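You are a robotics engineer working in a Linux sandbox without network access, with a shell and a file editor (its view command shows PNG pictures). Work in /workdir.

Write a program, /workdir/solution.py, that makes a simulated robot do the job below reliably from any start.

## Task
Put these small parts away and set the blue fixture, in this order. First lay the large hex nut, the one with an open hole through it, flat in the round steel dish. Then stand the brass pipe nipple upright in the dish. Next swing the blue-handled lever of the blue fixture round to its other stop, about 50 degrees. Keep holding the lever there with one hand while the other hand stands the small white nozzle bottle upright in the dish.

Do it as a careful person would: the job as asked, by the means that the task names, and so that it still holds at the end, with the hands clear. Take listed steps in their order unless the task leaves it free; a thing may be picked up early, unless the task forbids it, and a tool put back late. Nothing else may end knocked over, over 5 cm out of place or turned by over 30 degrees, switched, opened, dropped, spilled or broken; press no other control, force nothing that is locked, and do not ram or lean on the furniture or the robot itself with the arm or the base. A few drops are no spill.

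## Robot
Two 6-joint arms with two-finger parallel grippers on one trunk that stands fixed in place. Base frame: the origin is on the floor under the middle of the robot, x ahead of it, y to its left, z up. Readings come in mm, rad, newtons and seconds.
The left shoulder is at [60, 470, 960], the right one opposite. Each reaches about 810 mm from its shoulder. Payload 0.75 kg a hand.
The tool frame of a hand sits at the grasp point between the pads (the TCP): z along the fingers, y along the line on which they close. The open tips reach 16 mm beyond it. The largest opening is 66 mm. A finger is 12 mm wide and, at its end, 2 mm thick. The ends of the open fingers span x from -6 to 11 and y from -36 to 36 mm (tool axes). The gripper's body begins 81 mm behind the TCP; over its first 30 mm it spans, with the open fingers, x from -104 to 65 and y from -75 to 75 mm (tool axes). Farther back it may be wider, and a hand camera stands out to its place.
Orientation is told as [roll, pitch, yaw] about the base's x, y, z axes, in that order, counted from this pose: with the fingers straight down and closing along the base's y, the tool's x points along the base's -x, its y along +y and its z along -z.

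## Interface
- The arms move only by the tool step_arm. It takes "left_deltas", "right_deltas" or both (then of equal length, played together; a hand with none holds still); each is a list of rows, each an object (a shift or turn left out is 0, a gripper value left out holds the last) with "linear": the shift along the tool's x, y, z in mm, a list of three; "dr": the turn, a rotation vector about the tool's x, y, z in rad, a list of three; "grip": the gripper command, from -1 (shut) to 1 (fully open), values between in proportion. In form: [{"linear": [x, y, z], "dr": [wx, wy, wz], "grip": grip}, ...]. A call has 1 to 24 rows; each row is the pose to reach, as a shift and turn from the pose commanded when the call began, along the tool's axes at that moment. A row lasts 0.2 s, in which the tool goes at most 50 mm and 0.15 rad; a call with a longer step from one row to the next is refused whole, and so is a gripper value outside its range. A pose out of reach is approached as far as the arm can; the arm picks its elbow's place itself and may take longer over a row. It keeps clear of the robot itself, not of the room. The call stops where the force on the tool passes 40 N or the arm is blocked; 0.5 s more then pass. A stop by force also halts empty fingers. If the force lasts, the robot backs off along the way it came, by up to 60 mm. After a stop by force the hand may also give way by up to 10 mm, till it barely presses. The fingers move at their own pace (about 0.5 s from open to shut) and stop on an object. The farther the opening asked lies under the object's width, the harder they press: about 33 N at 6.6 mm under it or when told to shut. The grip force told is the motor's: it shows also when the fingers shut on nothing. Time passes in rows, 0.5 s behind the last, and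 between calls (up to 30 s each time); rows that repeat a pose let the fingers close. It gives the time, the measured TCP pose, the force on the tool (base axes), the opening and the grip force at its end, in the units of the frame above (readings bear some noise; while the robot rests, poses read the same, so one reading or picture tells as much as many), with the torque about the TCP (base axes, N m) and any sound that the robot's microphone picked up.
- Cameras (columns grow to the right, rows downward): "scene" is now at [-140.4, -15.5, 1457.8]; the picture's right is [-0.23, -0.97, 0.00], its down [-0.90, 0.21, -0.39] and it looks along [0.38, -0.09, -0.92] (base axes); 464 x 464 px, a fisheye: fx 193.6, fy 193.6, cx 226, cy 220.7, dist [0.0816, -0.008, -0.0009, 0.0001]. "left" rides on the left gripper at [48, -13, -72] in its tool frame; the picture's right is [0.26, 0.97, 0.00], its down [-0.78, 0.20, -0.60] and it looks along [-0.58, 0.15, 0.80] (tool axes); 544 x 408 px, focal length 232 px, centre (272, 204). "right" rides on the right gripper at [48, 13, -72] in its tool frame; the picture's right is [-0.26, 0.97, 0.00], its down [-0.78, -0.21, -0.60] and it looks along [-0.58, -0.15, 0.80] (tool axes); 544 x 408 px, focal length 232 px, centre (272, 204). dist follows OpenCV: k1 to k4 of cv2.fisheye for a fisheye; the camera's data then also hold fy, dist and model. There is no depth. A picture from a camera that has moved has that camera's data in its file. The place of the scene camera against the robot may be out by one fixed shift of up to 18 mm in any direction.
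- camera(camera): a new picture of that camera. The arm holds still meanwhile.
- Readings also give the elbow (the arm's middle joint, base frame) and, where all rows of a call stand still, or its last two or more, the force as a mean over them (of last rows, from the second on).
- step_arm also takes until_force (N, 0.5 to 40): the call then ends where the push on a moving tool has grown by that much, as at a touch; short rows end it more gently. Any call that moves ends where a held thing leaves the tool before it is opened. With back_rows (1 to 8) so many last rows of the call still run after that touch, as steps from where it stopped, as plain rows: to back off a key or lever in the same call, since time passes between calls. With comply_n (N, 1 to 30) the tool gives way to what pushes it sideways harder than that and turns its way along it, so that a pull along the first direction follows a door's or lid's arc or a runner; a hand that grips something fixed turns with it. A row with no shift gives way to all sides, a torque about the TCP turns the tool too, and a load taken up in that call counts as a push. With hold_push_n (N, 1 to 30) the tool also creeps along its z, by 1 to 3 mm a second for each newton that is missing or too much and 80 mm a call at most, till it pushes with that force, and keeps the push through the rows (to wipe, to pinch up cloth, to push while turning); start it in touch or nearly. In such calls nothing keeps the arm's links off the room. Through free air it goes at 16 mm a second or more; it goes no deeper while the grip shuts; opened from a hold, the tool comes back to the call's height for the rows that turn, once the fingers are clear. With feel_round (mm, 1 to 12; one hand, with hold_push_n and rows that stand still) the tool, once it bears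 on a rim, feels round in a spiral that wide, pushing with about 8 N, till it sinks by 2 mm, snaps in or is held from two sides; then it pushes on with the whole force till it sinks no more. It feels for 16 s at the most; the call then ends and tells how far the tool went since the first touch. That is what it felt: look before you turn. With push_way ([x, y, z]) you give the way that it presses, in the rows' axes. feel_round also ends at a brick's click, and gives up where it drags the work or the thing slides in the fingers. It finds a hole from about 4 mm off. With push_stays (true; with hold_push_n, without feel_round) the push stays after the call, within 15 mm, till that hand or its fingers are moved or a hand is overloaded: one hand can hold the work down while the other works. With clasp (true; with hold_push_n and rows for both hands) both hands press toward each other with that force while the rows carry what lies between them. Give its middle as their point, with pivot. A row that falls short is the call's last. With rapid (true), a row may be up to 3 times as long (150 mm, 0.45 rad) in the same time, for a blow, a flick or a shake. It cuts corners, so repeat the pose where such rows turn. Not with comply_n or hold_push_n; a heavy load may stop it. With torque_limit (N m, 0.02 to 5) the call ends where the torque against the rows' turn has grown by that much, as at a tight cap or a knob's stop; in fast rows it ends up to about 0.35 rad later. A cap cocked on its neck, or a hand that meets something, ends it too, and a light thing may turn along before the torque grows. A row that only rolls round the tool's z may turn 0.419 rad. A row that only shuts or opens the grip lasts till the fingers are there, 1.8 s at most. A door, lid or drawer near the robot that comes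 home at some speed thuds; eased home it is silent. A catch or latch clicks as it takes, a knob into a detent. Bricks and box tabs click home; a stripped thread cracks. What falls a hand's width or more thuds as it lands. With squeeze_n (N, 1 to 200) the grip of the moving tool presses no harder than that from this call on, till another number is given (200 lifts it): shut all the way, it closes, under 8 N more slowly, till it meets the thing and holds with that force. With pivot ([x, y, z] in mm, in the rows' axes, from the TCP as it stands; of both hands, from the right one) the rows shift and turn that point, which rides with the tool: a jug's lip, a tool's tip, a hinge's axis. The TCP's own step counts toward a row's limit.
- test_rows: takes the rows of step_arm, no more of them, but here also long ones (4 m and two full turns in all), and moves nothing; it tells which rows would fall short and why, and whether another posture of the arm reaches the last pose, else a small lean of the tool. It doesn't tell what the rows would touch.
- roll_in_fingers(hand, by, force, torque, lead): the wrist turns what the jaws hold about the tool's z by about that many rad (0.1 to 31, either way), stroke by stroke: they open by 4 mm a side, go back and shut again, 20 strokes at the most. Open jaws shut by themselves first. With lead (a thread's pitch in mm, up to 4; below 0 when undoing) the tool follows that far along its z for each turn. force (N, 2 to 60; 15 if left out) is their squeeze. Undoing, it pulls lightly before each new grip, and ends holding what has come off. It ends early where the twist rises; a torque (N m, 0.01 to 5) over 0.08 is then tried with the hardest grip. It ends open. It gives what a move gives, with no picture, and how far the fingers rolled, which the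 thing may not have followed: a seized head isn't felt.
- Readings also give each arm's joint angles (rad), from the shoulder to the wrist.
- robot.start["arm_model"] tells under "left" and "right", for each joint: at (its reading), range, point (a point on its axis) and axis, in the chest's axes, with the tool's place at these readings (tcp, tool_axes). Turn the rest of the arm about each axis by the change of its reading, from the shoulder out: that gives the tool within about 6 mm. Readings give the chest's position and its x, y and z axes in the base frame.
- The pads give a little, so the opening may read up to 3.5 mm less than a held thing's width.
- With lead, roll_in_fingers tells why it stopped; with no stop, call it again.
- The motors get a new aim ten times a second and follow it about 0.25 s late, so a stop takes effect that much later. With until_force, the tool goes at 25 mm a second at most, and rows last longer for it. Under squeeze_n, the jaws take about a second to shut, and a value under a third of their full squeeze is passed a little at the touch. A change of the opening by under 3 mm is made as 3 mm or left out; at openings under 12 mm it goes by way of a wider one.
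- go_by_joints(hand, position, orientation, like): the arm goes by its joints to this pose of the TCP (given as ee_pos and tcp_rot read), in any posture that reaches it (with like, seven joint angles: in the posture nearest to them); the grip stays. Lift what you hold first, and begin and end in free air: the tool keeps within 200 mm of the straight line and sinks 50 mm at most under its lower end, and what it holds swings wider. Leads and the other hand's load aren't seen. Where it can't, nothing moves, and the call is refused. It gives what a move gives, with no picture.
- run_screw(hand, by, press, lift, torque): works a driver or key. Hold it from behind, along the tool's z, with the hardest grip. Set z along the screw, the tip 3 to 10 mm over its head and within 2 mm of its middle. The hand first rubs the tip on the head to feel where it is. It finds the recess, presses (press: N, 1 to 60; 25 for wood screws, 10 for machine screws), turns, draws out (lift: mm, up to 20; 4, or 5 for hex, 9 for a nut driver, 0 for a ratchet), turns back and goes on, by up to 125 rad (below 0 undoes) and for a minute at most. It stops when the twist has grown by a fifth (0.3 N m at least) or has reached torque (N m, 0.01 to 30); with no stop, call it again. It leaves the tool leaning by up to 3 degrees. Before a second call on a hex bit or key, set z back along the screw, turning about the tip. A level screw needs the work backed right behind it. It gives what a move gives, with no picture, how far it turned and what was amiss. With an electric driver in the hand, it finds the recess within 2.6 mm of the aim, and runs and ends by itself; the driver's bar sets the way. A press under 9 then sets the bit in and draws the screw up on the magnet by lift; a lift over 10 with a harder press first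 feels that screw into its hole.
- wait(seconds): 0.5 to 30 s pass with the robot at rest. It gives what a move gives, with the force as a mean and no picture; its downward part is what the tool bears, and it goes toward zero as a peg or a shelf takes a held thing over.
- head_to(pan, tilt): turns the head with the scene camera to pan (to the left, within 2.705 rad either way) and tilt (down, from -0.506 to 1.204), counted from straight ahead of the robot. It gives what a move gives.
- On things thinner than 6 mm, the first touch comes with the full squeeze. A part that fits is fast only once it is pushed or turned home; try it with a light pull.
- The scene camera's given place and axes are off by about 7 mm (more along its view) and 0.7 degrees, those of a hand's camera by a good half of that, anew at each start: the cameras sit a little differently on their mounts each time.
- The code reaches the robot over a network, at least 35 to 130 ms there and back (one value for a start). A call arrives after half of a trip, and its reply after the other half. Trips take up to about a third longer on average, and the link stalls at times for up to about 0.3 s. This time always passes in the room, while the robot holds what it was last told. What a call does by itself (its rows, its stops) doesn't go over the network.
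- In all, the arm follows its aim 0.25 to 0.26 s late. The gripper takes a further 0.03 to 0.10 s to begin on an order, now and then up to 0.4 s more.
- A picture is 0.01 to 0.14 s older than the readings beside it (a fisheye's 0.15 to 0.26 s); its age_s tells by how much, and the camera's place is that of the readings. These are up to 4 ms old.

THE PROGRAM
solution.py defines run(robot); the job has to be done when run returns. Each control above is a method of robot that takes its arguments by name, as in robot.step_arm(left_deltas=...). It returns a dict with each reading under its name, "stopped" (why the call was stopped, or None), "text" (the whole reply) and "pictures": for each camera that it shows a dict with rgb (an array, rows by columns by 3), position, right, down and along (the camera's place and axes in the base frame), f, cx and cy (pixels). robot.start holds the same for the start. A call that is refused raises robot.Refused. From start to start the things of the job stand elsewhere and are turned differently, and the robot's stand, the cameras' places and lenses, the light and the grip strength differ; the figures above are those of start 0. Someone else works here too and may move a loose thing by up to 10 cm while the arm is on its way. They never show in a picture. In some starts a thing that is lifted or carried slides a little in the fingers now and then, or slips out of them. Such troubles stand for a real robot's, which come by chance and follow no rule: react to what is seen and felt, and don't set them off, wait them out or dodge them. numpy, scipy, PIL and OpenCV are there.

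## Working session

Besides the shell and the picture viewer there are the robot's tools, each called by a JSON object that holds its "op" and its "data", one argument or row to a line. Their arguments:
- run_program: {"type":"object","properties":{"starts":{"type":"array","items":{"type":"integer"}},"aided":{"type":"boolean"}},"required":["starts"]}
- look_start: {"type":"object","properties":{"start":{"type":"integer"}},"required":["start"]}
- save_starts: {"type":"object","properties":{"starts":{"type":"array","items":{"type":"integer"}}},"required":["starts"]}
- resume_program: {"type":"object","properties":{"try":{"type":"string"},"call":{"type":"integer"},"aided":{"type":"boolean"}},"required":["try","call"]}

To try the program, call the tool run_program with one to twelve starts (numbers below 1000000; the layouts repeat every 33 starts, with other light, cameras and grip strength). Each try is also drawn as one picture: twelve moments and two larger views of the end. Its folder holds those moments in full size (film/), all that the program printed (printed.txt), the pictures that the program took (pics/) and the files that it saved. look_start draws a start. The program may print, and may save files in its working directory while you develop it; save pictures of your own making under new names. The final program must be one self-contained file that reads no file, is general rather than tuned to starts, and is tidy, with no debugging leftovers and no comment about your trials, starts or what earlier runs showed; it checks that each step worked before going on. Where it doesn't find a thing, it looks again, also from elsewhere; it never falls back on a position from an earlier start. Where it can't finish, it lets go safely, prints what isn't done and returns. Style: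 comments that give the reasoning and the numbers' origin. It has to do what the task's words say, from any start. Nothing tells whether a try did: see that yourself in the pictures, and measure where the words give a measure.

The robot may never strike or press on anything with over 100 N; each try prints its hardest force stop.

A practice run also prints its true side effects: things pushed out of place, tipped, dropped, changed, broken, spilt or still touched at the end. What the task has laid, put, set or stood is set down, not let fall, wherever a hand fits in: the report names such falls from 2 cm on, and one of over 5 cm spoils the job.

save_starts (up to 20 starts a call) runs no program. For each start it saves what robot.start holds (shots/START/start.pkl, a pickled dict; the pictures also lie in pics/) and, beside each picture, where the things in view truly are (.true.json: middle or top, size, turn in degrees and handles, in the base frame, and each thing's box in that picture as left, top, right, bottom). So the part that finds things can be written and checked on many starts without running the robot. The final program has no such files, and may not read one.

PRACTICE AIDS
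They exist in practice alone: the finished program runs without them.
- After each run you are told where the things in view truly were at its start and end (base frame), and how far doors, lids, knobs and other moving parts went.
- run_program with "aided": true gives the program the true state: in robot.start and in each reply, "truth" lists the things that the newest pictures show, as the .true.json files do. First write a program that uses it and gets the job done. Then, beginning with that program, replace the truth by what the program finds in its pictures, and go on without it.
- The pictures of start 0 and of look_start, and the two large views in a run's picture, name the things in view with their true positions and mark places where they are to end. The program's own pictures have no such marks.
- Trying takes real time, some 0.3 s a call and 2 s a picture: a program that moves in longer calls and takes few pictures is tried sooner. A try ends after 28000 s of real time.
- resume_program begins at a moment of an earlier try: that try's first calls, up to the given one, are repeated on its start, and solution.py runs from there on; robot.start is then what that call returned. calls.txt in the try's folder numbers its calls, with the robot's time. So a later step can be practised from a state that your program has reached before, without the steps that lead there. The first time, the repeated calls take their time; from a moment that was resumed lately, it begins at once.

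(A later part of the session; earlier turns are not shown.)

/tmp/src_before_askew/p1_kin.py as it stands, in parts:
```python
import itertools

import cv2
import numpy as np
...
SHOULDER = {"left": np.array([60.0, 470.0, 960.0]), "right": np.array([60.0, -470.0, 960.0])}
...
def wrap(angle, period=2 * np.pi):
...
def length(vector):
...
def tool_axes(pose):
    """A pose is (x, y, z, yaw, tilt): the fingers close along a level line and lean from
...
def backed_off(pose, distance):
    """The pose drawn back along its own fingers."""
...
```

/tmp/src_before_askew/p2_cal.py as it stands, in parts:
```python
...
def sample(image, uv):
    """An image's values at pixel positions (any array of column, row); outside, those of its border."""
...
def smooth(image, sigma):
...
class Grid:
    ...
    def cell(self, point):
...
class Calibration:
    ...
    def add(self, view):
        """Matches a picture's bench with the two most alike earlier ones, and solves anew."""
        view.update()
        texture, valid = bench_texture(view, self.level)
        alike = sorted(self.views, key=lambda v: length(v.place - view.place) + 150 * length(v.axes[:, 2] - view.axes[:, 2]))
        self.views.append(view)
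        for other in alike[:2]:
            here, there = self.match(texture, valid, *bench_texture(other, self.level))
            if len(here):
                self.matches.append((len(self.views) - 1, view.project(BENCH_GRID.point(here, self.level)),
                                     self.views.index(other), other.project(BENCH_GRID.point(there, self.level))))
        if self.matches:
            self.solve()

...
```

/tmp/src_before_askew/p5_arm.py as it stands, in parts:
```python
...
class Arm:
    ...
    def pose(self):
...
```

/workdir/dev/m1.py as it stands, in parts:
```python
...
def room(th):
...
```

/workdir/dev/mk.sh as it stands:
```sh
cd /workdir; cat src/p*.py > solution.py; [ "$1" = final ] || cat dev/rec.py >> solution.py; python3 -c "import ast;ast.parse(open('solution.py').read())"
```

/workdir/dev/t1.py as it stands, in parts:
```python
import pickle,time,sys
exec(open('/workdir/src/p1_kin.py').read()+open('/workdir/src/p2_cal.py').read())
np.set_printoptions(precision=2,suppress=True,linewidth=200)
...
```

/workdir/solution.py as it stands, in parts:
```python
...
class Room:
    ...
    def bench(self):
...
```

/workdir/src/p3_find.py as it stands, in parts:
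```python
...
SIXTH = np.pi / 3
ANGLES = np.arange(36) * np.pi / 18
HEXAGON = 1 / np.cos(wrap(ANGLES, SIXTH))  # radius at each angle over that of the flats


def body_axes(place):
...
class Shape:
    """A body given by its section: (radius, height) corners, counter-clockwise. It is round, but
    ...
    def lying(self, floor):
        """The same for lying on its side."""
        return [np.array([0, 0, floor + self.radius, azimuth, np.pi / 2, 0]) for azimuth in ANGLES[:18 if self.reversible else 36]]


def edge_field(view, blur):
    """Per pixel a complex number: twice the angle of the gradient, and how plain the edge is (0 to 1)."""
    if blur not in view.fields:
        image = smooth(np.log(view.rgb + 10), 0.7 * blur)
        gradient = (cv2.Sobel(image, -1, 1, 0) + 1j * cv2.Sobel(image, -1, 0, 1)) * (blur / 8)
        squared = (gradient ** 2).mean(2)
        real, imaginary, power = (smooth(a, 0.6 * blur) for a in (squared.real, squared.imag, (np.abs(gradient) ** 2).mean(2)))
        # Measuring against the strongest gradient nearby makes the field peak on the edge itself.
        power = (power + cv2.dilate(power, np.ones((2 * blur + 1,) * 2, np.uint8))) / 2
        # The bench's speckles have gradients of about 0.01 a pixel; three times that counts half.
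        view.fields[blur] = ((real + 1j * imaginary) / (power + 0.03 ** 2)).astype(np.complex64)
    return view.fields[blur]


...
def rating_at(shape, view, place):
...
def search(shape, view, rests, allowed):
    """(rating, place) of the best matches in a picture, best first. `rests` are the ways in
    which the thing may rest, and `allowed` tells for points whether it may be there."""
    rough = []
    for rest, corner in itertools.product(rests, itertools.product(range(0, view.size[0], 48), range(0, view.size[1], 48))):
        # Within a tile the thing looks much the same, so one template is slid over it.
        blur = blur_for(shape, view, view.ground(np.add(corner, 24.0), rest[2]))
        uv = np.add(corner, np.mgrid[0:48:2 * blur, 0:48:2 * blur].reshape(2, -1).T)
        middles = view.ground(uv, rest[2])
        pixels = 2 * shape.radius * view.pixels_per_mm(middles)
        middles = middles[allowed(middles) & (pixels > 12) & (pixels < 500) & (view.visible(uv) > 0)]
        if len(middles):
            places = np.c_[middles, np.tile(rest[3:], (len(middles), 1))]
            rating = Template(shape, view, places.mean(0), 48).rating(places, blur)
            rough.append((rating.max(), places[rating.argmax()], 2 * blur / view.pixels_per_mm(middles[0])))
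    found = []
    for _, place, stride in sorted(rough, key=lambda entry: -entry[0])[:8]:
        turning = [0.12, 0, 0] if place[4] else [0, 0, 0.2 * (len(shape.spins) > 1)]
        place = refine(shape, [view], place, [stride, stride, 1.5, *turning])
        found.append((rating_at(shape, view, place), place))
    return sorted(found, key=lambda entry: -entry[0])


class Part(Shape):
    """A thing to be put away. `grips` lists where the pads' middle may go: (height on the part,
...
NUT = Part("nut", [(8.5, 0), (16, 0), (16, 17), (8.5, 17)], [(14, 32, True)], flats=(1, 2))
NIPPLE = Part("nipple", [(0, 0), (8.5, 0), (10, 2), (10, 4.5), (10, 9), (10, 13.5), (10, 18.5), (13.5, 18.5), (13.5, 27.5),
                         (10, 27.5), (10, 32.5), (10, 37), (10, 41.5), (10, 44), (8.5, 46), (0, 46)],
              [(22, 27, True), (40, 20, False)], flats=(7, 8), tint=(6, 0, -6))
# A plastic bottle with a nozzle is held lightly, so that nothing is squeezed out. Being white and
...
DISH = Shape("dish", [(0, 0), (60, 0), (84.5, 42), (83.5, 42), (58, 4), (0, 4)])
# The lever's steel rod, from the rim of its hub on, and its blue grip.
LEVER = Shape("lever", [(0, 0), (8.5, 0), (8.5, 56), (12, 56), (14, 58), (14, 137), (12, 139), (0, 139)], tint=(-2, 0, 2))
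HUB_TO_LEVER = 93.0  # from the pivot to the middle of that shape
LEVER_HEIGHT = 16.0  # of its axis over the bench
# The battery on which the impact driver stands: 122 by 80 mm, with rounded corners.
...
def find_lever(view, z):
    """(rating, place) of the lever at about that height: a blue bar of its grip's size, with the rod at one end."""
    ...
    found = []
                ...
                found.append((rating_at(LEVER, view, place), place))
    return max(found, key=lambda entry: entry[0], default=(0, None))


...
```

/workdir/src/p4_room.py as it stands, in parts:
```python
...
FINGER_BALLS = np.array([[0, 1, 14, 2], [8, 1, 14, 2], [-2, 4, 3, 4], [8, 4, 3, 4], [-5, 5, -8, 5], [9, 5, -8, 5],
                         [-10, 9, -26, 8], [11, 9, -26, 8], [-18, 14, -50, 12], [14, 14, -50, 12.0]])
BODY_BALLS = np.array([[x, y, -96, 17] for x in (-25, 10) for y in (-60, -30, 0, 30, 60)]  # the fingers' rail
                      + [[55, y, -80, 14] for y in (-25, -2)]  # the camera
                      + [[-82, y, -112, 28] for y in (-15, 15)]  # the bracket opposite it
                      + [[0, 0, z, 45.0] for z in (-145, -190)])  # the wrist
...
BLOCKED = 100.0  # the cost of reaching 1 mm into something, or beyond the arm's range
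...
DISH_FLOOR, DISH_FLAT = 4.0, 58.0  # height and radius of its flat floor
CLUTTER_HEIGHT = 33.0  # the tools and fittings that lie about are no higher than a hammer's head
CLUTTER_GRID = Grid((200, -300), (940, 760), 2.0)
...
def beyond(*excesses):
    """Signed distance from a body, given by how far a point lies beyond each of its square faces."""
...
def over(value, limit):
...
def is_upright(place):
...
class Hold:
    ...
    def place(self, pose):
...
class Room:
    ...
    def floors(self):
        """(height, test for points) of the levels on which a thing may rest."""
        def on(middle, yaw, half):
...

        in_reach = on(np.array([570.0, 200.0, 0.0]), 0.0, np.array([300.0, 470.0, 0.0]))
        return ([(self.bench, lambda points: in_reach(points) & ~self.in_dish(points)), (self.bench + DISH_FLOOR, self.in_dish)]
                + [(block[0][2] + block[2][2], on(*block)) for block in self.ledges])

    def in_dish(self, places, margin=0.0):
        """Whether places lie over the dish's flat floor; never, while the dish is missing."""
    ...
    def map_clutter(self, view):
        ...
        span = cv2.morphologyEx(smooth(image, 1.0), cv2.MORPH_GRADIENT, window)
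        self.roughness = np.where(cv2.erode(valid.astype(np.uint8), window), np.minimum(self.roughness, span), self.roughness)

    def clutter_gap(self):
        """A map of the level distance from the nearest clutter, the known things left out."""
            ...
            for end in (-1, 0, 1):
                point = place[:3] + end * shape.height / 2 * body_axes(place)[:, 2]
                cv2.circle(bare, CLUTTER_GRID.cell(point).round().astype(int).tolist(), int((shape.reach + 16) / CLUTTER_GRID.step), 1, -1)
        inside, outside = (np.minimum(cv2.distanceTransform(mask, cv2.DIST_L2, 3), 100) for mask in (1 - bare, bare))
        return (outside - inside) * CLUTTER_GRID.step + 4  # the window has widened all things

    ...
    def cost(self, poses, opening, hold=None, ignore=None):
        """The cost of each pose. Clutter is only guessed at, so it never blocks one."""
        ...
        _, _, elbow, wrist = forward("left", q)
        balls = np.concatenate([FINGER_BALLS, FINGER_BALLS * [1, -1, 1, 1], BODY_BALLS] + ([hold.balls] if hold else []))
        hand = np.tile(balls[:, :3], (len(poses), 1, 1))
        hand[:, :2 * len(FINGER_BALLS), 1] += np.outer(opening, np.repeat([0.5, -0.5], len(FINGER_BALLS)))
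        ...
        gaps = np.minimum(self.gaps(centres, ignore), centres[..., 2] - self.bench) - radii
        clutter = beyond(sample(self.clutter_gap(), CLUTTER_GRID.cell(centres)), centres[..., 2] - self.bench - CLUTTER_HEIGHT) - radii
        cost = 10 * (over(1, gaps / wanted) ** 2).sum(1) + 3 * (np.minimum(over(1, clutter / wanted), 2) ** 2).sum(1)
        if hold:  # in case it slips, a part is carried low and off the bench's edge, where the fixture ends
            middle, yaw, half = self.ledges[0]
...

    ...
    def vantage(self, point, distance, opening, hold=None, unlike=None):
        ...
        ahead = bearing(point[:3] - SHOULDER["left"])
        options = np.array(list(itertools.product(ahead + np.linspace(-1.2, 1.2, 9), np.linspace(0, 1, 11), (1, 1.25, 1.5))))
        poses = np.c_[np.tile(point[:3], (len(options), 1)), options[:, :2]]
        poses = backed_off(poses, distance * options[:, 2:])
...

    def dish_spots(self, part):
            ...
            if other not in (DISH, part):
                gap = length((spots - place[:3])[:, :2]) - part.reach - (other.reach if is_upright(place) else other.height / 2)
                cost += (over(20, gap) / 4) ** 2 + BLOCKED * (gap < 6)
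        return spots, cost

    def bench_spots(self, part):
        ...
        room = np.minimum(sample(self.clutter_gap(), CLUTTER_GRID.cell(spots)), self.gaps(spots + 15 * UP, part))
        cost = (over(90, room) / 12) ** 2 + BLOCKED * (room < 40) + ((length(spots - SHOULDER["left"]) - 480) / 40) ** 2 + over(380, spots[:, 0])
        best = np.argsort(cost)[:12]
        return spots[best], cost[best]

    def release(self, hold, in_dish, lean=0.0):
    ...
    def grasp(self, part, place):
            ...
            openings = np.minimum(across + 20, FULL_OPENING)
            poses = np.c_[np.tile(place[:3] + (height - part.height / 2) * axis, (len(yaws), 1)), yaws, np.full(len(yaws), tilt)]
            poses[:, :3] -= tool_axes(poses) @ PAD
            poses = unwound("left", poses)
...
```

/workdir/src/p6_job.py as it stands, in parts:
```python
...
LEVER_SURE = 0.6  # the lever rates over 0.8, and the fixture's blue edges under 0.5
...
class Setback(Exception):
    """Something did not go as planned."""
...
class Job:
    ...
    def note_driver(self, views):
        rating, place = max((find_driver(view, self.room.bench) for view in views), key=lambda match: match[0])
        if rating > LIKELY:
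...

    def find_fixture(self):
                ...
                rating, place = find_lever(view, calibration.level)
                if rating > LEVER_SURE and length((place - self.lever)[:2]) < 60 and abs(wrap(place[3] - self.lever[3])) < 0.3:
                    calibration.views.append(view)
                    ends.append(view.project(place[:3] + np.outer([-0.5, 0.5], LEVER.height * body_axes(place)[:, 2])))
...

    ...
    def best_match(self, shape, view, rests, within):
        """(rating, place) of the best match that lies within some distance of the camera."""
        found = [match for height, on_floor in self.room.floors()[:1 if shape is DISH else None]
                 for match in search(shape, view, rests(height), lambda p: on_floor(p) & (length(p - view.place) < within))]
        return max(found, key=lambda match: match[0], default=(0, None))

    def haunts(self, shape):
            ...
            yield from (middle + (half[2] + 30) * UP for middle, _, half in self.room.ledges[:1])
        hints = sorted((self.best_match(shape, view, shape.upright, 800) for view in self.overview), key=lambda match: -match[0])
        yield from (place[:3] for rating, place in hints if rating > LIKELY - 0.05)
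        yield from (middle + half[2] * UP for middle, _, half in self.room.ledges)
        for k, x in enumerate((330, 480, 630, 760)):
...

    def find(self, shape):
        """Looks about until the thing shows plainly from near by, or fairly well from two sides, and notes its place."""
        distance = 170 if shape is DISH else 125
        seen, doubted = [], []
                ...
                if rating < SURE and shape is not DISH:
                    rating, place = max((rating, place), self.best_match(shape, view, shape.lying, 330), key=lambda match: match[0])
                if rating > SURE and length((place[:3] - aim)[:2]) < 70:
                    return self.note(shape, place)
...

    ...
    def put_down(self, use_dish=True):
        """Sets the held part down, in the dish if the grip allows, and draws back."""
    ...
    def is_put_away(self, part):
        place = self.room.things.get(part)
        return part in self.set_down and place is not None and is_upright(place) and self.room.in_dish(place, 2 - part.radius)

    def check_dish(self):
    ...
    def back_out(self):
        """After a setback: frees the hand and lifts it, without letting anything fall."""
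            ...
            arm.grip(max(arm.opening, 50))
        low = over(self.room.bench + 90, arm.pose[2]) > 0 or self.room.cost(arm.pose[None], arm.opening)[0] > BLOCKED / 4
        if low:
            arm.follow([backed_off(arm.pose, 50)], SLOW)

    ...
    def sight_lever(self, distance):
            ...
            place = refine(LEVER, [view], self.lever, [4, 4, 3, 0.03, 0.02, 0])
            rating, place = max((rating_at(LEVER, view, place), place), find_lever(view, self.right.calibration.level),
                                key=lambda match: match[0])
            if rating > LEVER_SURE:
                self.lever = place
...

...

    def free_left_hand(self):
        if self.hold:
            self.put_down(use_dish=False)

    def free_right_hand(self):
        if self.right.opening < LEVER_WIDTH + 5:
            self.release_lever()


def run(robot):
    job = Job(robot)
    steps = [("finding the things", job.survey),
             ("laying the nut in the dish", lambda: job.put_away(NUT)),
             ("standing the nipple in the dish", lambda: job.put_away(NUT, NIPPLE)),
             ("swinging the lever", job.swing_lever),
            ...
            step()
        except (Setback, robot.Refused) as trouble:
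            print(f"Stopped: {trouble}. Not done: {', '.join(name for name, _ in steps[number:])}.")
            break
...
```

```bash
cd /workdir && cp -r src src_before_tidy && awk 'length > 120 {print FILENAME":"FNR": "length}' src/*.py; cat > dev/unused.py <<'E'
import ast,re,collections
s=''.join(open(f'/workdir/src/{n}').read() for n in sorted(__import__('os').listdir('/workdir/src')) if n.endswith('.py'))
t=ast.parse(s)
defs=set()
for n in ast.walk(t):
    if isinstance(n,(ast.FunctionDef,ast.ClassDef)): defs.add(n.name)
    if isinstance(n,ast.Name) and isinstance(n.ctx,ast.Store): defs.add(n.id)
    if isinstance(n,ast.Attribute) and isinstance(n.ctx,ast.Store): defs.add(n.attr)
    if isinstance(n,ast.arg): defs.add(n.arg)
loads=collections.Counter()
for n in ast.walk(t):
    if isinstance(n,ast.Name) and isinstance(n.ctx,ast.Load): loads[n.id]+=1
    if isinstance(n,ast.Attribute) and isinstance(n.ctx,ast.Load): loads[n.attr]+=1
print(sorted(d for d in defs if not loads[d]))
for f in ast.walk(t):
    if isinstance(f,ast.FunctionDef):
        st={n.id for n in ast.walk(f) if isinstance(n,ast.Name) and isinstance(n.ctx,ast.Store)}|{a.arg for a in f.args.args}
        ld={n.id for n in ast.walk(f) if isinstance(n,ast.Name) and isinstance(n.ctx,ast.Load)}
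        u=st-ld-{'_','self'}
        if u: print(f.name,u)
E
python3 dev/unused.py; cat dev/rec.py | head -150
```

```text
src/p2_cal.py:200: 125
src/p3_find.py:72: 131
src/p3_find.py:81: 127
src/p3_find.py:166: 124
src/p3_find.py:196: 123
src/p3_find.py:205: 122
src/p4_room.py:127: 128
src/p4_room.py:140: 126
src/p4_room.py:148: 139
src/p4_room.py:173: 121
src/p4_room.py:182: 135
src/p4_room.py:235: 125
src/p4_room.py:254: 128
src/p4_room.py:262: 145
src/p4_room.py:309: 129
src/p6_job.py:106: 127
src/p6_job.py:130: 124
src/p6_job.py:143: 129
src/p6_job.py:150: 121
src/p6_job.py:161: 132
src/p6_job.py:332: 126
src/p6_job.py:352: 121
src/p6_job.py:389: 123
['_', 'run']


# ---- development only: records every call
import pickle as _pickle, time as _time, traceback as _tb
np.set_printoptions(precision=1, suppress=True, linewidth=200)
class _Rec:
    def __init__(s,robot):
        s._r=robot; s.start=robot.start; s.Refused=robot.Refused; s.log=[('start',None,s._cl(robot.start))]; s.truth={}; s.t=0; s.txt=open('trace.txt','w')
        s._t(robot.start)
    def _t(s,r):
        for t in r.get('truth') or []: s.truth[t['name'].split()[-1]]=t
        s.t=r.get('t',s.t)
    def _cl(s,r):
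        o={k:v for k,v in dict(r).items() if k!='pictures'}
        o['pictures']={c:dict(p) for c,p in (r.get('pictures') or {}).items()}
        return o
    def say(s,*a): print('%d t%.0f'%(len(s.log)-1,s.t),*a,file=s.txt,flush=True)
    def __getattr__(s,n):
        f=getattr(s._r,n)
        def g(**k):
            r=f(**k); s.log.append((n,k,s._cl(r))); s._t(r)
            if r.get('stopped'): s.say('STOP',r['stopped'][:150]); print('STOP',len(s.log)-1,r['stopped'][:70])
            if r.get('sound'): s.say('SOUND',r['sound'])
            return r
        return g
def _pl(p): return '-' if p is None else '[%.1f %.1f %.1f | '%tuple(p[:3])+' '.join('%.0f'%np.degrees(a) for a in p[3:])+']'
def _tr(shape):
    t=REC.truth.get(shape.name if shape.name!='lever' else 'arm')
    return 'true %s y%s t%s %s'%(t['centre'],t.get('yaw',''),t.get('tilt',''),t.get('now','')) if t else ''
def _wrap(owner,name,after):
    f=owner[name] if isinstance(owner,dict) else getattr(owner,name)
    def g(*a,**k):
        r=f(*a,**k); after(r,*a,**k); return r
    if isinstance(owner,dict): owner[name]=g
    else: setattr(owner,name,g)
import sys as _sys
_refine=refine
def refine(shape,views,place,spread):
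    r=_refine(shape,views,place,spread); who=_sys._getframe(1).f_code.co_name
    if who not in('search','find_lever'):
        a,b=fit_at(shape,views[-1],r),rating_at(shape,views[-1],r)
        REC.say(' ',who,shape.name,'%.2f/%.2f'%(a,b),_pl(r),'d',(r-place)[:3],_tr(shape)); REC.fits.append((len(REC.log)-1,shape.name,r,max(a,b),views[-1].place,views[-1].axes))
    return r
def _bm(r,job,shape,view,rests,within):
    if within<800:
        REC.say('  match',shape.name,rests.__name__,'%.2f'%r[0],_pl(r[1]),_tr(shape))
        if r[1] is not None: REC.fits.append((len(REC.log)-1,shape.name,r[1],r[0],view.place,view.axes))
_wrap(Job,'best_match',_bm)
_wrap(Job,'look_at',lambda r,j,p,*d:REC.say('look_at',p[:3],_pl(j.left.pose) if r else None))
_wrap(Job,'survey',lambda r,j:REC.say('SURVEY',*[(a.side,a.calibration.unknowns[:6]*57.3,round(a.calibration.level,1),a.calibration.mount-a.calibration.nominal_place,[len(m[1]) for m in a.calibration.matches]) for a in(j.left,j.right)]))
_wrap(globals(),'find_driver',lambda r,*a:r[0]>.3 and REC.say('  driver','%.2f'%r[0],_pl(r[1])))
_wrap(Room,'grasp',lambda r,room,part,place:REC.say('GRASP',part.name,_pl(place),r and(_pl(r[0]),r[2].width,'open %.0f cost %.1f'%(r[1],room.cost(r[0][None],r[1],ignore=part)[0]),'disp %.1f'%next(room.disposals(r[2]))[0])))
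_wrap(Arm,'settle',lambda r,a,p,*k:REC.say('  settle',a.side,r,(a.pose-p)[:3]@tool_axes(p),'lead',a.lead*1000))
_wrap(Arm,'grip',lambda r,a,o,*k:REC.say('  grip',a.side,'%.0f'%o,'->',a.opening,REC.log[-1][2][a.side+'_gripper_force']))
_wrap(Arm,'push',lambda r,a,p:REC.say('  push',(a.pose-p[0])[:3],_pl(a.pose),REC.log[-1][2][a.side+'_force']))
_wrap(Job,'move',lambda r,j,way,step:REC.say('  move',_pl(way[-1]),'err',(j.left.pose-way[-1])[:3],'w',j.left.opening))
_wrap(Job,'measure_hold',lambda r,j,v:REC.say('  hold',j.hold.offset,'slant %.1f'%np.degrees(j.hold.slant),'tilt %.1f'%np.degrees(j.left.pose[4])))
_wrap(Job,'hover',lambda r,j,*a:REC.say('HOVER',_pl(r),r is not None and 'cost %.1f'%j.room.cost(r[None],j.hold.release_opening)[0]))
_wrap(Job,'swing_lever',lambda r,j:REC.say('SWUNG %.1f'%np.degrees(j.lever[3]-j.lever_rest)))
_wrap(globals(),'find_lever',lambda r,*a:REC.say('  lever %.2f'%r[0],_pl(r[1])))
_wrap(Job,'sight_lever',lambda r,j,d:REC.say('PIVOT',j.pivot,'%.1f'%np.degrees(j.lever[3]),_tr(LEVER)))
SAB=[]
_SAB=[('bottle',.15),('bottle',.25),('nipple',.25),('nipple',.35),('nipple',.5),('bottle',.35),('nut',.4),('bottle',.6)]
_travel=Job.travel
def _sab(j,goal):
    s=SAB and SAB[int(abs(sum(REC.start['left_ee_pos'])+3*sum(REC.start['right_ee_pos']))*10)%len(SAB)]
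    if s and j.hold and j.hold.part.name==s[0]:
        SAB.clear()
        path=spread_out([j.left.pose,*j.room.route(j.left.pose,goal,j.left.opening,j.hold)],CARRY)
        j.left.follow(path[1:max(2,int(len(path)*s[1]))],CARRY)
        rg=np.random.default_rng(int(abs(sum(REC.start['left_ee_pos']))*10))
        for _ in range(30):
            q=j.left.pose+np.r_[0,0,15,rg.uniform(-1.5,1.5),rg.choice([-.6,.6])]
            if j.room.cost(spread_out([j.left.pose,q],10),j.left.opening,j.hold)[1:].max()<40: j.left.follow([q],CARRY); break
        REC.say('DROP at',_pl(j.hold.place(j.left.pose))); print('DROP',s,_pl(j.hold.place(j.left.pose)))
        j.left.grip(j.hold.width+8); j.left.grip(0)
        j.move([j.left.pose],SLOW)
    _travel(j,goal)
Job.travel=_sab
_si=Setback.__init__
def _sb(s,*a): _si(s,*a); REC.say('SETBACK',*a); print('SETBACK',len(REC.log)-1,*a)
Setback.__init__=_sb
_run=run
def run(robot):
    global REC
    REC=_Rec(robot); REC.fits=[]; t0=_time.process_time()
    try: _run(REC)
    except Exception: print(_tb.format_exc()[-1200:])
    finally:
        print('cpu %.0f'%(_time.process_time()-t0),'calls',len(REC.log),'t',REC.t)
        _pickle.dump(REC.log,open('log.pkl','wb')); _pickle.dump(REC.fits,open('fits.pkl','wb')); REC.txt.close()
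```

```bash
cd /workdir && cat > dev/tidy.py <<'E'
def sub(f, a, b):
    p='/workdir/src/'+f; s=open(p).read()
    assert s.count(a)==1,(f,a,s.count(a))
    open(p,'w').write(s.replace(a,b))

sub('p1_kin.py','import itertools\n','''"""Puts the nut, the nipple and the bottle in the dish and sets the fixture's lever.

The left hand sweeps its camera over the bench, which calibrates that arm and shows the dish and
what stands in the way; the right hand's camera finds the lever. Each part is then looked up,
measured anew while the hand comes near, carried low, set down till it rests, and checked in a
picture of the dish. The right hand swings the lever before the bottle is fetched, and holds it at
its stop until the bottle stands. A part that was moved or has slipped is searched for and taken again.
"""

import itertools
''')

sub('p2_cal.py','''        alike = sorted(self.views, key=lambda v: length(v.place - view.place) + 150 * length(v.axes[:, 2] - view.axes[:, 2]))
''','''        alike = sorted(self.views,
                       key=lambda v: length(v.place - view.place) + 150 * length(v.axes[:, 2] - view.axes[:, 2]))
''')
sub('p3_find.py','''        return [np.array([0, 0, floor + self.radius, azimuth, np.pi / 2, 0]) for azimuth in ANGLES[:18 if self.reversible else 36]]
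''','''        azimuths = ANGLES[:18] if self.reversible else ANGLES
        return [np.array([0, 0, floor + self.radius, azimuth, np.pi / 2, 0]) for azimuth in azimuths]
''')
sub('p3_find.py','''        real, imaginary, power = (smooth(a, 0.6 * blur) for a in (squared.real, squared.imag, (np.abs(gradient) ** 2).mean(2)))
''','''        real, imaginary, power = (smooth(a, 0.6 * blur)
                                  for a in (squared.real, squared.imag, (np.abs(gradient) ** 2).mean(2)))
''')
sub('p3_find.py','''    for rest, corner in itertools.product(rests, itertools.product(range(0, view.size[0], 48), range(0, view.size[1], 48))):
''','''    for rest, *corner in itertools.product(rests, range(0, view.size[0], 48), range(0, view.size[1], 48)):
''')
sub('p3_find.py','''NIPPLE = Part("nipple", [(0, 0), (8.5, 0), (10, 2), (10, 4.5), (10, 9), (10, 13.5), (10, 18.5), (13.5, 18.5), (13.5, 27.5),
                         (10, 27.5), (10, 32.5), (10, 37), (10, 41.5), (10, 44), (8.5, 46), (0, 46)],
''','''NIPPLE = Part("nipple", [(0, 0), (8.5, 0), (10, 2), (10, 4.5), (10, 9), (10, 13.5), (10, 18.5), (13.5, 18.5),
                         (13.5, 27.5), (10, 27.5), (10, 32.5), (10, 37), (10, 41.5), (10, 44), (8.5, 46), (0, 46)],
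''')
sub('p3_find.py','''LEVER = Shape("lever", [(0, 0), (8.5, 0), (8.5, 56), (12, 56), (14, 58), (14, 137), (12, 139), (0, 139)], tint=(-2, 0, 2))
''','''LEVER = Shape("lever", [(0, 0), (8.5, 0), (8.5, 56), (12, 56), (14, 58), (14, 137), (12, 139), (0, 139)],
              tint=(-2, 0, 2))
''')
sub('p4_room.py','''        return ([(self.bench, lambda points: in_reach(points) & ~self.in_dish(points)), (self.bench + DISH_FLOOR, self.in_dish)]
                + [(block[0][2] + block[2][2], on(*block)) for block in self.ledges])
''','''        return [(self.bench, lambda points: in_reach(points) & ~self.in_dish(points)),
                (self.bench + DISH_FLOOR, self.in_dish),
                *((middle[2] + half[2], on(middle, yaw, half)) for middle, yaw, half in self.ledges)]
''')
sub('p4_room.py','''        self.roughness = np.where(cv2.erode(valid.astype(np.uint8), window), np.minimum(self.roughness, span), self.roughness)
''','''        seen = cv2.erode(valid.astype(np.uint8), window)
        self.roughness = np.where(seen, np.minimum(self.roughness, span), self.roughness)
''')
sub('p4_room.py','''                point = place[:3] + end * shape.height / 2 * body_axes(place)[:, 2]
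                cv2.circle(bare, CLUTTER_GRID.cell(point).round().astype(int).tolist(), int((shape.reach + 16) / CLUTTER_GRID.step), 1, -1)
''','''                cell = CLUTTER_GRID.cell(place[:3] + end * shape.height / 2 * body_axes(place)[:, 2])
                cv2.circle(bare, cell.round().astype(int).tolist(), int((shape.reach + 16) / CLUTTER_GRID.step), 1, -1)
''')
sub('p4_room.py','''        balls = np.concatenate([FINGER_BALLS, FINGER_BALLS * [1, -1, 1, 1], BODY_BALLS] + ([hold.balls] if hold else []))
''','''        carried = [hold.balls] if hold else []
        balls = np.concatenate([FINGER_BALLS, FINGER_BALLS * [1, -1, 1, 1], BODY_BALLS, *carried])
''')
sub('p4_room.py','''        clutter = beyond(sample(self.clutter_gap(), CLUTTER_GRID.cell(centres)), centres[..., 2] - self.bench - CLUTTER_HEIGHT) - radii
''','''        clutter = beyond(sample(self.clutter_gap(), CLUTTER_GRID.cell(centres)),
                         centres[..., 2] - self.bench - CLUTTER_HEIGHT) - radii
''')
sub('p4_room.py','''        options = np.array(list(itertools.product(ahead + np.linspace(-1.2, 1.2, 9), np.linspace(0, 1, 11), (1, 1.25, 1.5))))
''','''        yaws, tilts, factors = ahead + np.linspace(-1.2, 1.2, 9), np.linspace(0, 1, 11), (1, 1.25, 1.5)
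        options = np.array(list(itertools.product(yaws, tilts, factors)))
''')
sub('p4_room.py','''                gap = length((spots - place[:3])[:, :2]) - part.reach - (other.reach if is_upright(place) else other.height / 2)
''','''                extent = other.reach if is_upright(place) else other.height / 2
                gap = length((spots - place[:3])[:, :2]) - part.reach - extent
''')
sub('p4_room.py','''        cost = (over(90, room) / 12) ** 2 + BLOCKED * (room < 40) + ((length(spots - SHOULDER["left"]) - 480) / 40) ** 2 + over(380, spots[:, 0])
''','''        cost = (over(90, room) / 12) ** 2 + BLOCKED * (room < 40)
        # The hand turns most freely at 480 mm from the shoulder, and the bench's near edge is kept away from.
        cost += ((length(spots - SHOULDER["left"]) - 480) / 40) ** 2 + over(380, spots[:, 0])
''')
sub('p4_room.py','''            poses = np.c_[np.tile(place[:3] + (height - part.height / 2) * axis, (len(yaws), 1)), yaws, np.full(len(yaws), tilt)]
''','''            point = place[:3] + (height - part.height / 2) * axis
            poses = np.c_[np.tile(point, (len(yaws), 1)), yaws, np.full(len(yaws), tilt)]
''')
sub('p6_job.py','''                if rating > LEVER_SURE and length((place - self.lever)[:2]) < 60 and abs(wrap(place[3] - self.lever[3])) < 0.3:
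''','''                if (rating > LEVER_SURE and length((place - self.lever)[:2]) < 60
                        and abs(wrap(place[3] - self.lever[3])) < 0.3):
''')
sub('p6_job.py','''        found = [match for height, on_floor in self.room.floors()[:1 if shape is DISH else None]
                 for match in search(shape, view, rests(height), lambda p: on_floor(p) & (length(p - view.place) < within))]
        return max(found, key=lambda match: match[0], default=(0, None))
''','''        found = []
        for height, on_floor in self.room.floors()[:1 if shape is DISH else None]:
            found += search(shape, view, rests(height), lambda p: on_floor(p) & (length(p - view.place) < within))
        return max(found, key=RATING, default=(0, None))
''')
sub('p6_job.py','''        hints = sorted((self.best_match(shape, view, shape.upright, 800) for view in self.overview), key=lambda match: -match[0])
''','''        hints = sorted((self.best_match(shape, view, shape.upright, 800) for view in self.overview),
                       key=RATING, reverse=True)
''')
sub('p6_job.py','''        """Looks about until the thing shows plainly from near by, or fairly well from two sides, and notes its place."""
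''','''        """Looks about till the thing shows plainly from near by, or fairly well from two sides, and notes it."""
''')
sub('p6_job.py','''                    rating, place = max((rating, place), self.best_match(shape, view, shape.lying, 330), key=lambda match: match[0])
''','''                    rating, place = max((rating, place), self.best_match(shape, view, shape.lying, 330), key=RATING)
''')
sub('p6_job.py','''        return part in self.set_down and place is not None and is_upright(place) and self.room.in_dish(place, 2 - part.radius)
''','''        return (part in self.set_down and place is not None
                and is_upright(place) and self.room.in_dish(place, 2 - part.radius))
''')
sub('p6_job.py','''        low = over(self.room.bench + 90, arm.pose[2]) > 0 or self.room.cost(arm.pose[None], arm.opening)[0] > BLOCKED / 4
        if low:
''','''        if arm.pose[2] < self.room.bench + 90 or self.room.cost(arm.pose[None], arm.opening)[0] > BLOCKED / 4:
''')
sub('p6_job.py','''            rating, place = max((rating_at(LEVER, view, place), place), find_lever(view, self.right.calibration.level),
                                key=lambda match: match[0])
''','''            rating, place = max((rating_at(LEVER, view, place), place), find_lever(view, self.right.calibration.level),
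                                key=RATING)
''')
sub('p6_job.py','''for view in views), key=lambda match: match[0])''','''for view in views), key=RATING)''')
sub('p3_find.py','''    for _, place, stride in sorted(rough, key=lambda entry: -entry[0])[:8]:''','''    for _, place, stride in sorted(rough, key=RATING, reverse=True)[:8]:''')
sub('p3_find.py','''    return sorted(found, key=lambda entry: -entry[0])''','''    return sorted(found, key=RATING, reverse=True)''')
sub('p3_find.py','''    return max(found, key=lambda entry: entry[0], default=(0, None))''','''    return max(found, key=RATING, default=(0, None))''')
sub('p3_find.py','''HEXAGON = 1 / np.cos(wrap(ANGLES, SIXTH))  # radius at each angle over that of the flats
''','''HEXAGON = 1 / np.cos(wrap(ANGLES, SIXTH))  # radius at each angle over that of the flats
RATING = itemgetter(0)  # a match is a tuple that begins with its rating
''')
sub('p1_kin.py','import itertools\n','import itertools\nfrom operator import itemgetter\n')
sub('p6_job.py','''        except (Setback, robot.Refused) as trouble:
            print(f"Stopped''','''        except Exception as trouble:  # whatever it is, the hands still have to let go safely
            print(f"Stopped''')
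sub('p6_job.py','''        except (Setback, robot.Refused) as trouble:
            print(f"While''','''        except Exception as trouble:
            print(f"While''')
E
python3 dev/tidy.py; awk 'length > 120 {print FILENAME":"FNR": "length": "$0}' src/*.py; python3 dev/unused.py; grep -n -i -E "trial|start|run[s ]|earlier|tried|try " src/*.py | grep '#\|"""'
```

```text
src/p6_job.py:392: 123:         pose[:3] -= tool_axes(pose)[:, 2] * 6  # the pads still span the grip's thickest line, and the tips clear the bench
['_', 'run']
src/p2_cal.py:97:    """A level raster; its columns run along x and its rows along y."""
src/p2_cal.py:197:        """Matches a picture's bench with the two most alike earlier ones, and solves anew."""
src/p3_find.py:3:# serves: it lays a thing's outline over the picture and asks whether edges run along it.
```

```bash
cd /workdir && cat > dev/tidy2.py <<'E'
exec(open('/workdir/dev/tidy.py').read().split("sub('p1_kin.py'")[0])
sub('p6_job.py','''        pose[:3] -= tool_axes(pose)[:, 2] * 6  # the pads still span the grip's thickest line, and the tips clear the bench
        return pose
''','''        return backed_off(pose, 6)  # the pads still span the grip's thickest line, and the tips clear the bench
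''')
sub('p6_job.py','''    def free_left_hand(self):
        if self.hold:
            self.put_down(use_dish=False)

    def free_right_hand(self):
''','''    def free_left_hand(self):
        """Sets down what the hand still carries, on a bare spot of the bench."""
        for _ in range(3):
            try:
                if self.hold:
                    self.put_down(use_dish=False)
                return
            except Setback:
                self.back_out()
        if self.hold:
            raise Setback(f"the {self.hold.part.name} is still held, as it would fall")

    def free_right_hand(self):
''')
E
python3 dev/tidy2.py; sh dev/mk.sh final; awk 'length > 120' solution.py; tail -50 solution.py; wc solution.py; sed -n 108,122p solution.py
```

```text
    def leave_lever(self):
        """Lets the lever go and sees to it that it stays at its stop; its angle is measured to within a degree."""
        for _ in range(3):
            self.release_lever()
            if self.lever[3] - self.lever_rest > SWING - np.radians(2):
                return
            self.swing_lever()
        raise Setback("the lever does not stay at its stop")

    # ---- Giving up

    def free_left_hand(self):
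        """Sets down what the hand still carries, on a bare spot of the bench."""
        for _ in range(3):
            try:
                if self.hold:
                    self.put_down(use_dish=False)
                return
            except Setback:
                self.back_out()
        if self.hold:
            raise Setback(f"the {self.hold.part.name} is still held, as it would fall")

    def free_right_hand(self):
        if self.right.opening < LEVER_WIDTH + 5:
            self.release_lever()


def run(robot):
    job = Job(robot)
    steps = [("finding the things", job.survey),
             ("laying the nut in the dish", lambda: job.put_away(NUT)),
             ("standing the nipple in the dish", lambda: job.put_away(NUT, NIPPLE)),
             ("swinging the lever", job.swing_lever),
             ("standing the bottle in the dish", lambda: job.put_away(NUT, NIPPLE, BOTTLE)),
             ("leaving the lever at its stop", job.leave_lever)]
    for number, (_, step) in enumerate(steps):
        try:
            step()
        except Exception as trouble:  # whatever it is, the hands still have to let go safely
            print(f"Stopped: {trouble}. Not done: {', '.join(name for name, _ in steps[number:])}.")
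            break
    else:
        print("The nut, the nipple and the bottle are in the dish, and the lever is at its other stop.")
    for free in (job.free_left_hand, job.free_right_hand):
        try:
            free()
        except Exception as trouble:
            print(f"While letting go: {trouble}.")
 1600 10982 86482 solution.py
                     np.arccos(np.clip(m[..., 2, 2], -1, 1)),
                     np.arctan2(m[..., 2, 1], -m[..., 2, 0])], -1)


# --------------------------------------------------------------------------------------
# Cameras and self-calibration. The joint readings are off by a few degrees, which turns
# the hand's camera too. These offsets are found from the bench's speckled top, which has
# to lie in one level plane in all pictures; the camera's seat is found from the fingertips.
# --------------------------------------------------------------------------------------

BENCH_GUESS = 880.0  # height of the workbench; only the first guess, it is then measured
# The left camera's nominal place and axes (columns: right, down, along) in the tool frame.
CAMERA_PLACE = np.array([48.2, -12.8, -72.8])
CAMERA_AXES = Rotation.from_matrix([[0.2560, -0.7758, -0.5767], [0.9667, 0.2054, 0.1528],
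                                    [0.0, -0.5966, 0.8025]]).as_matrix()
```

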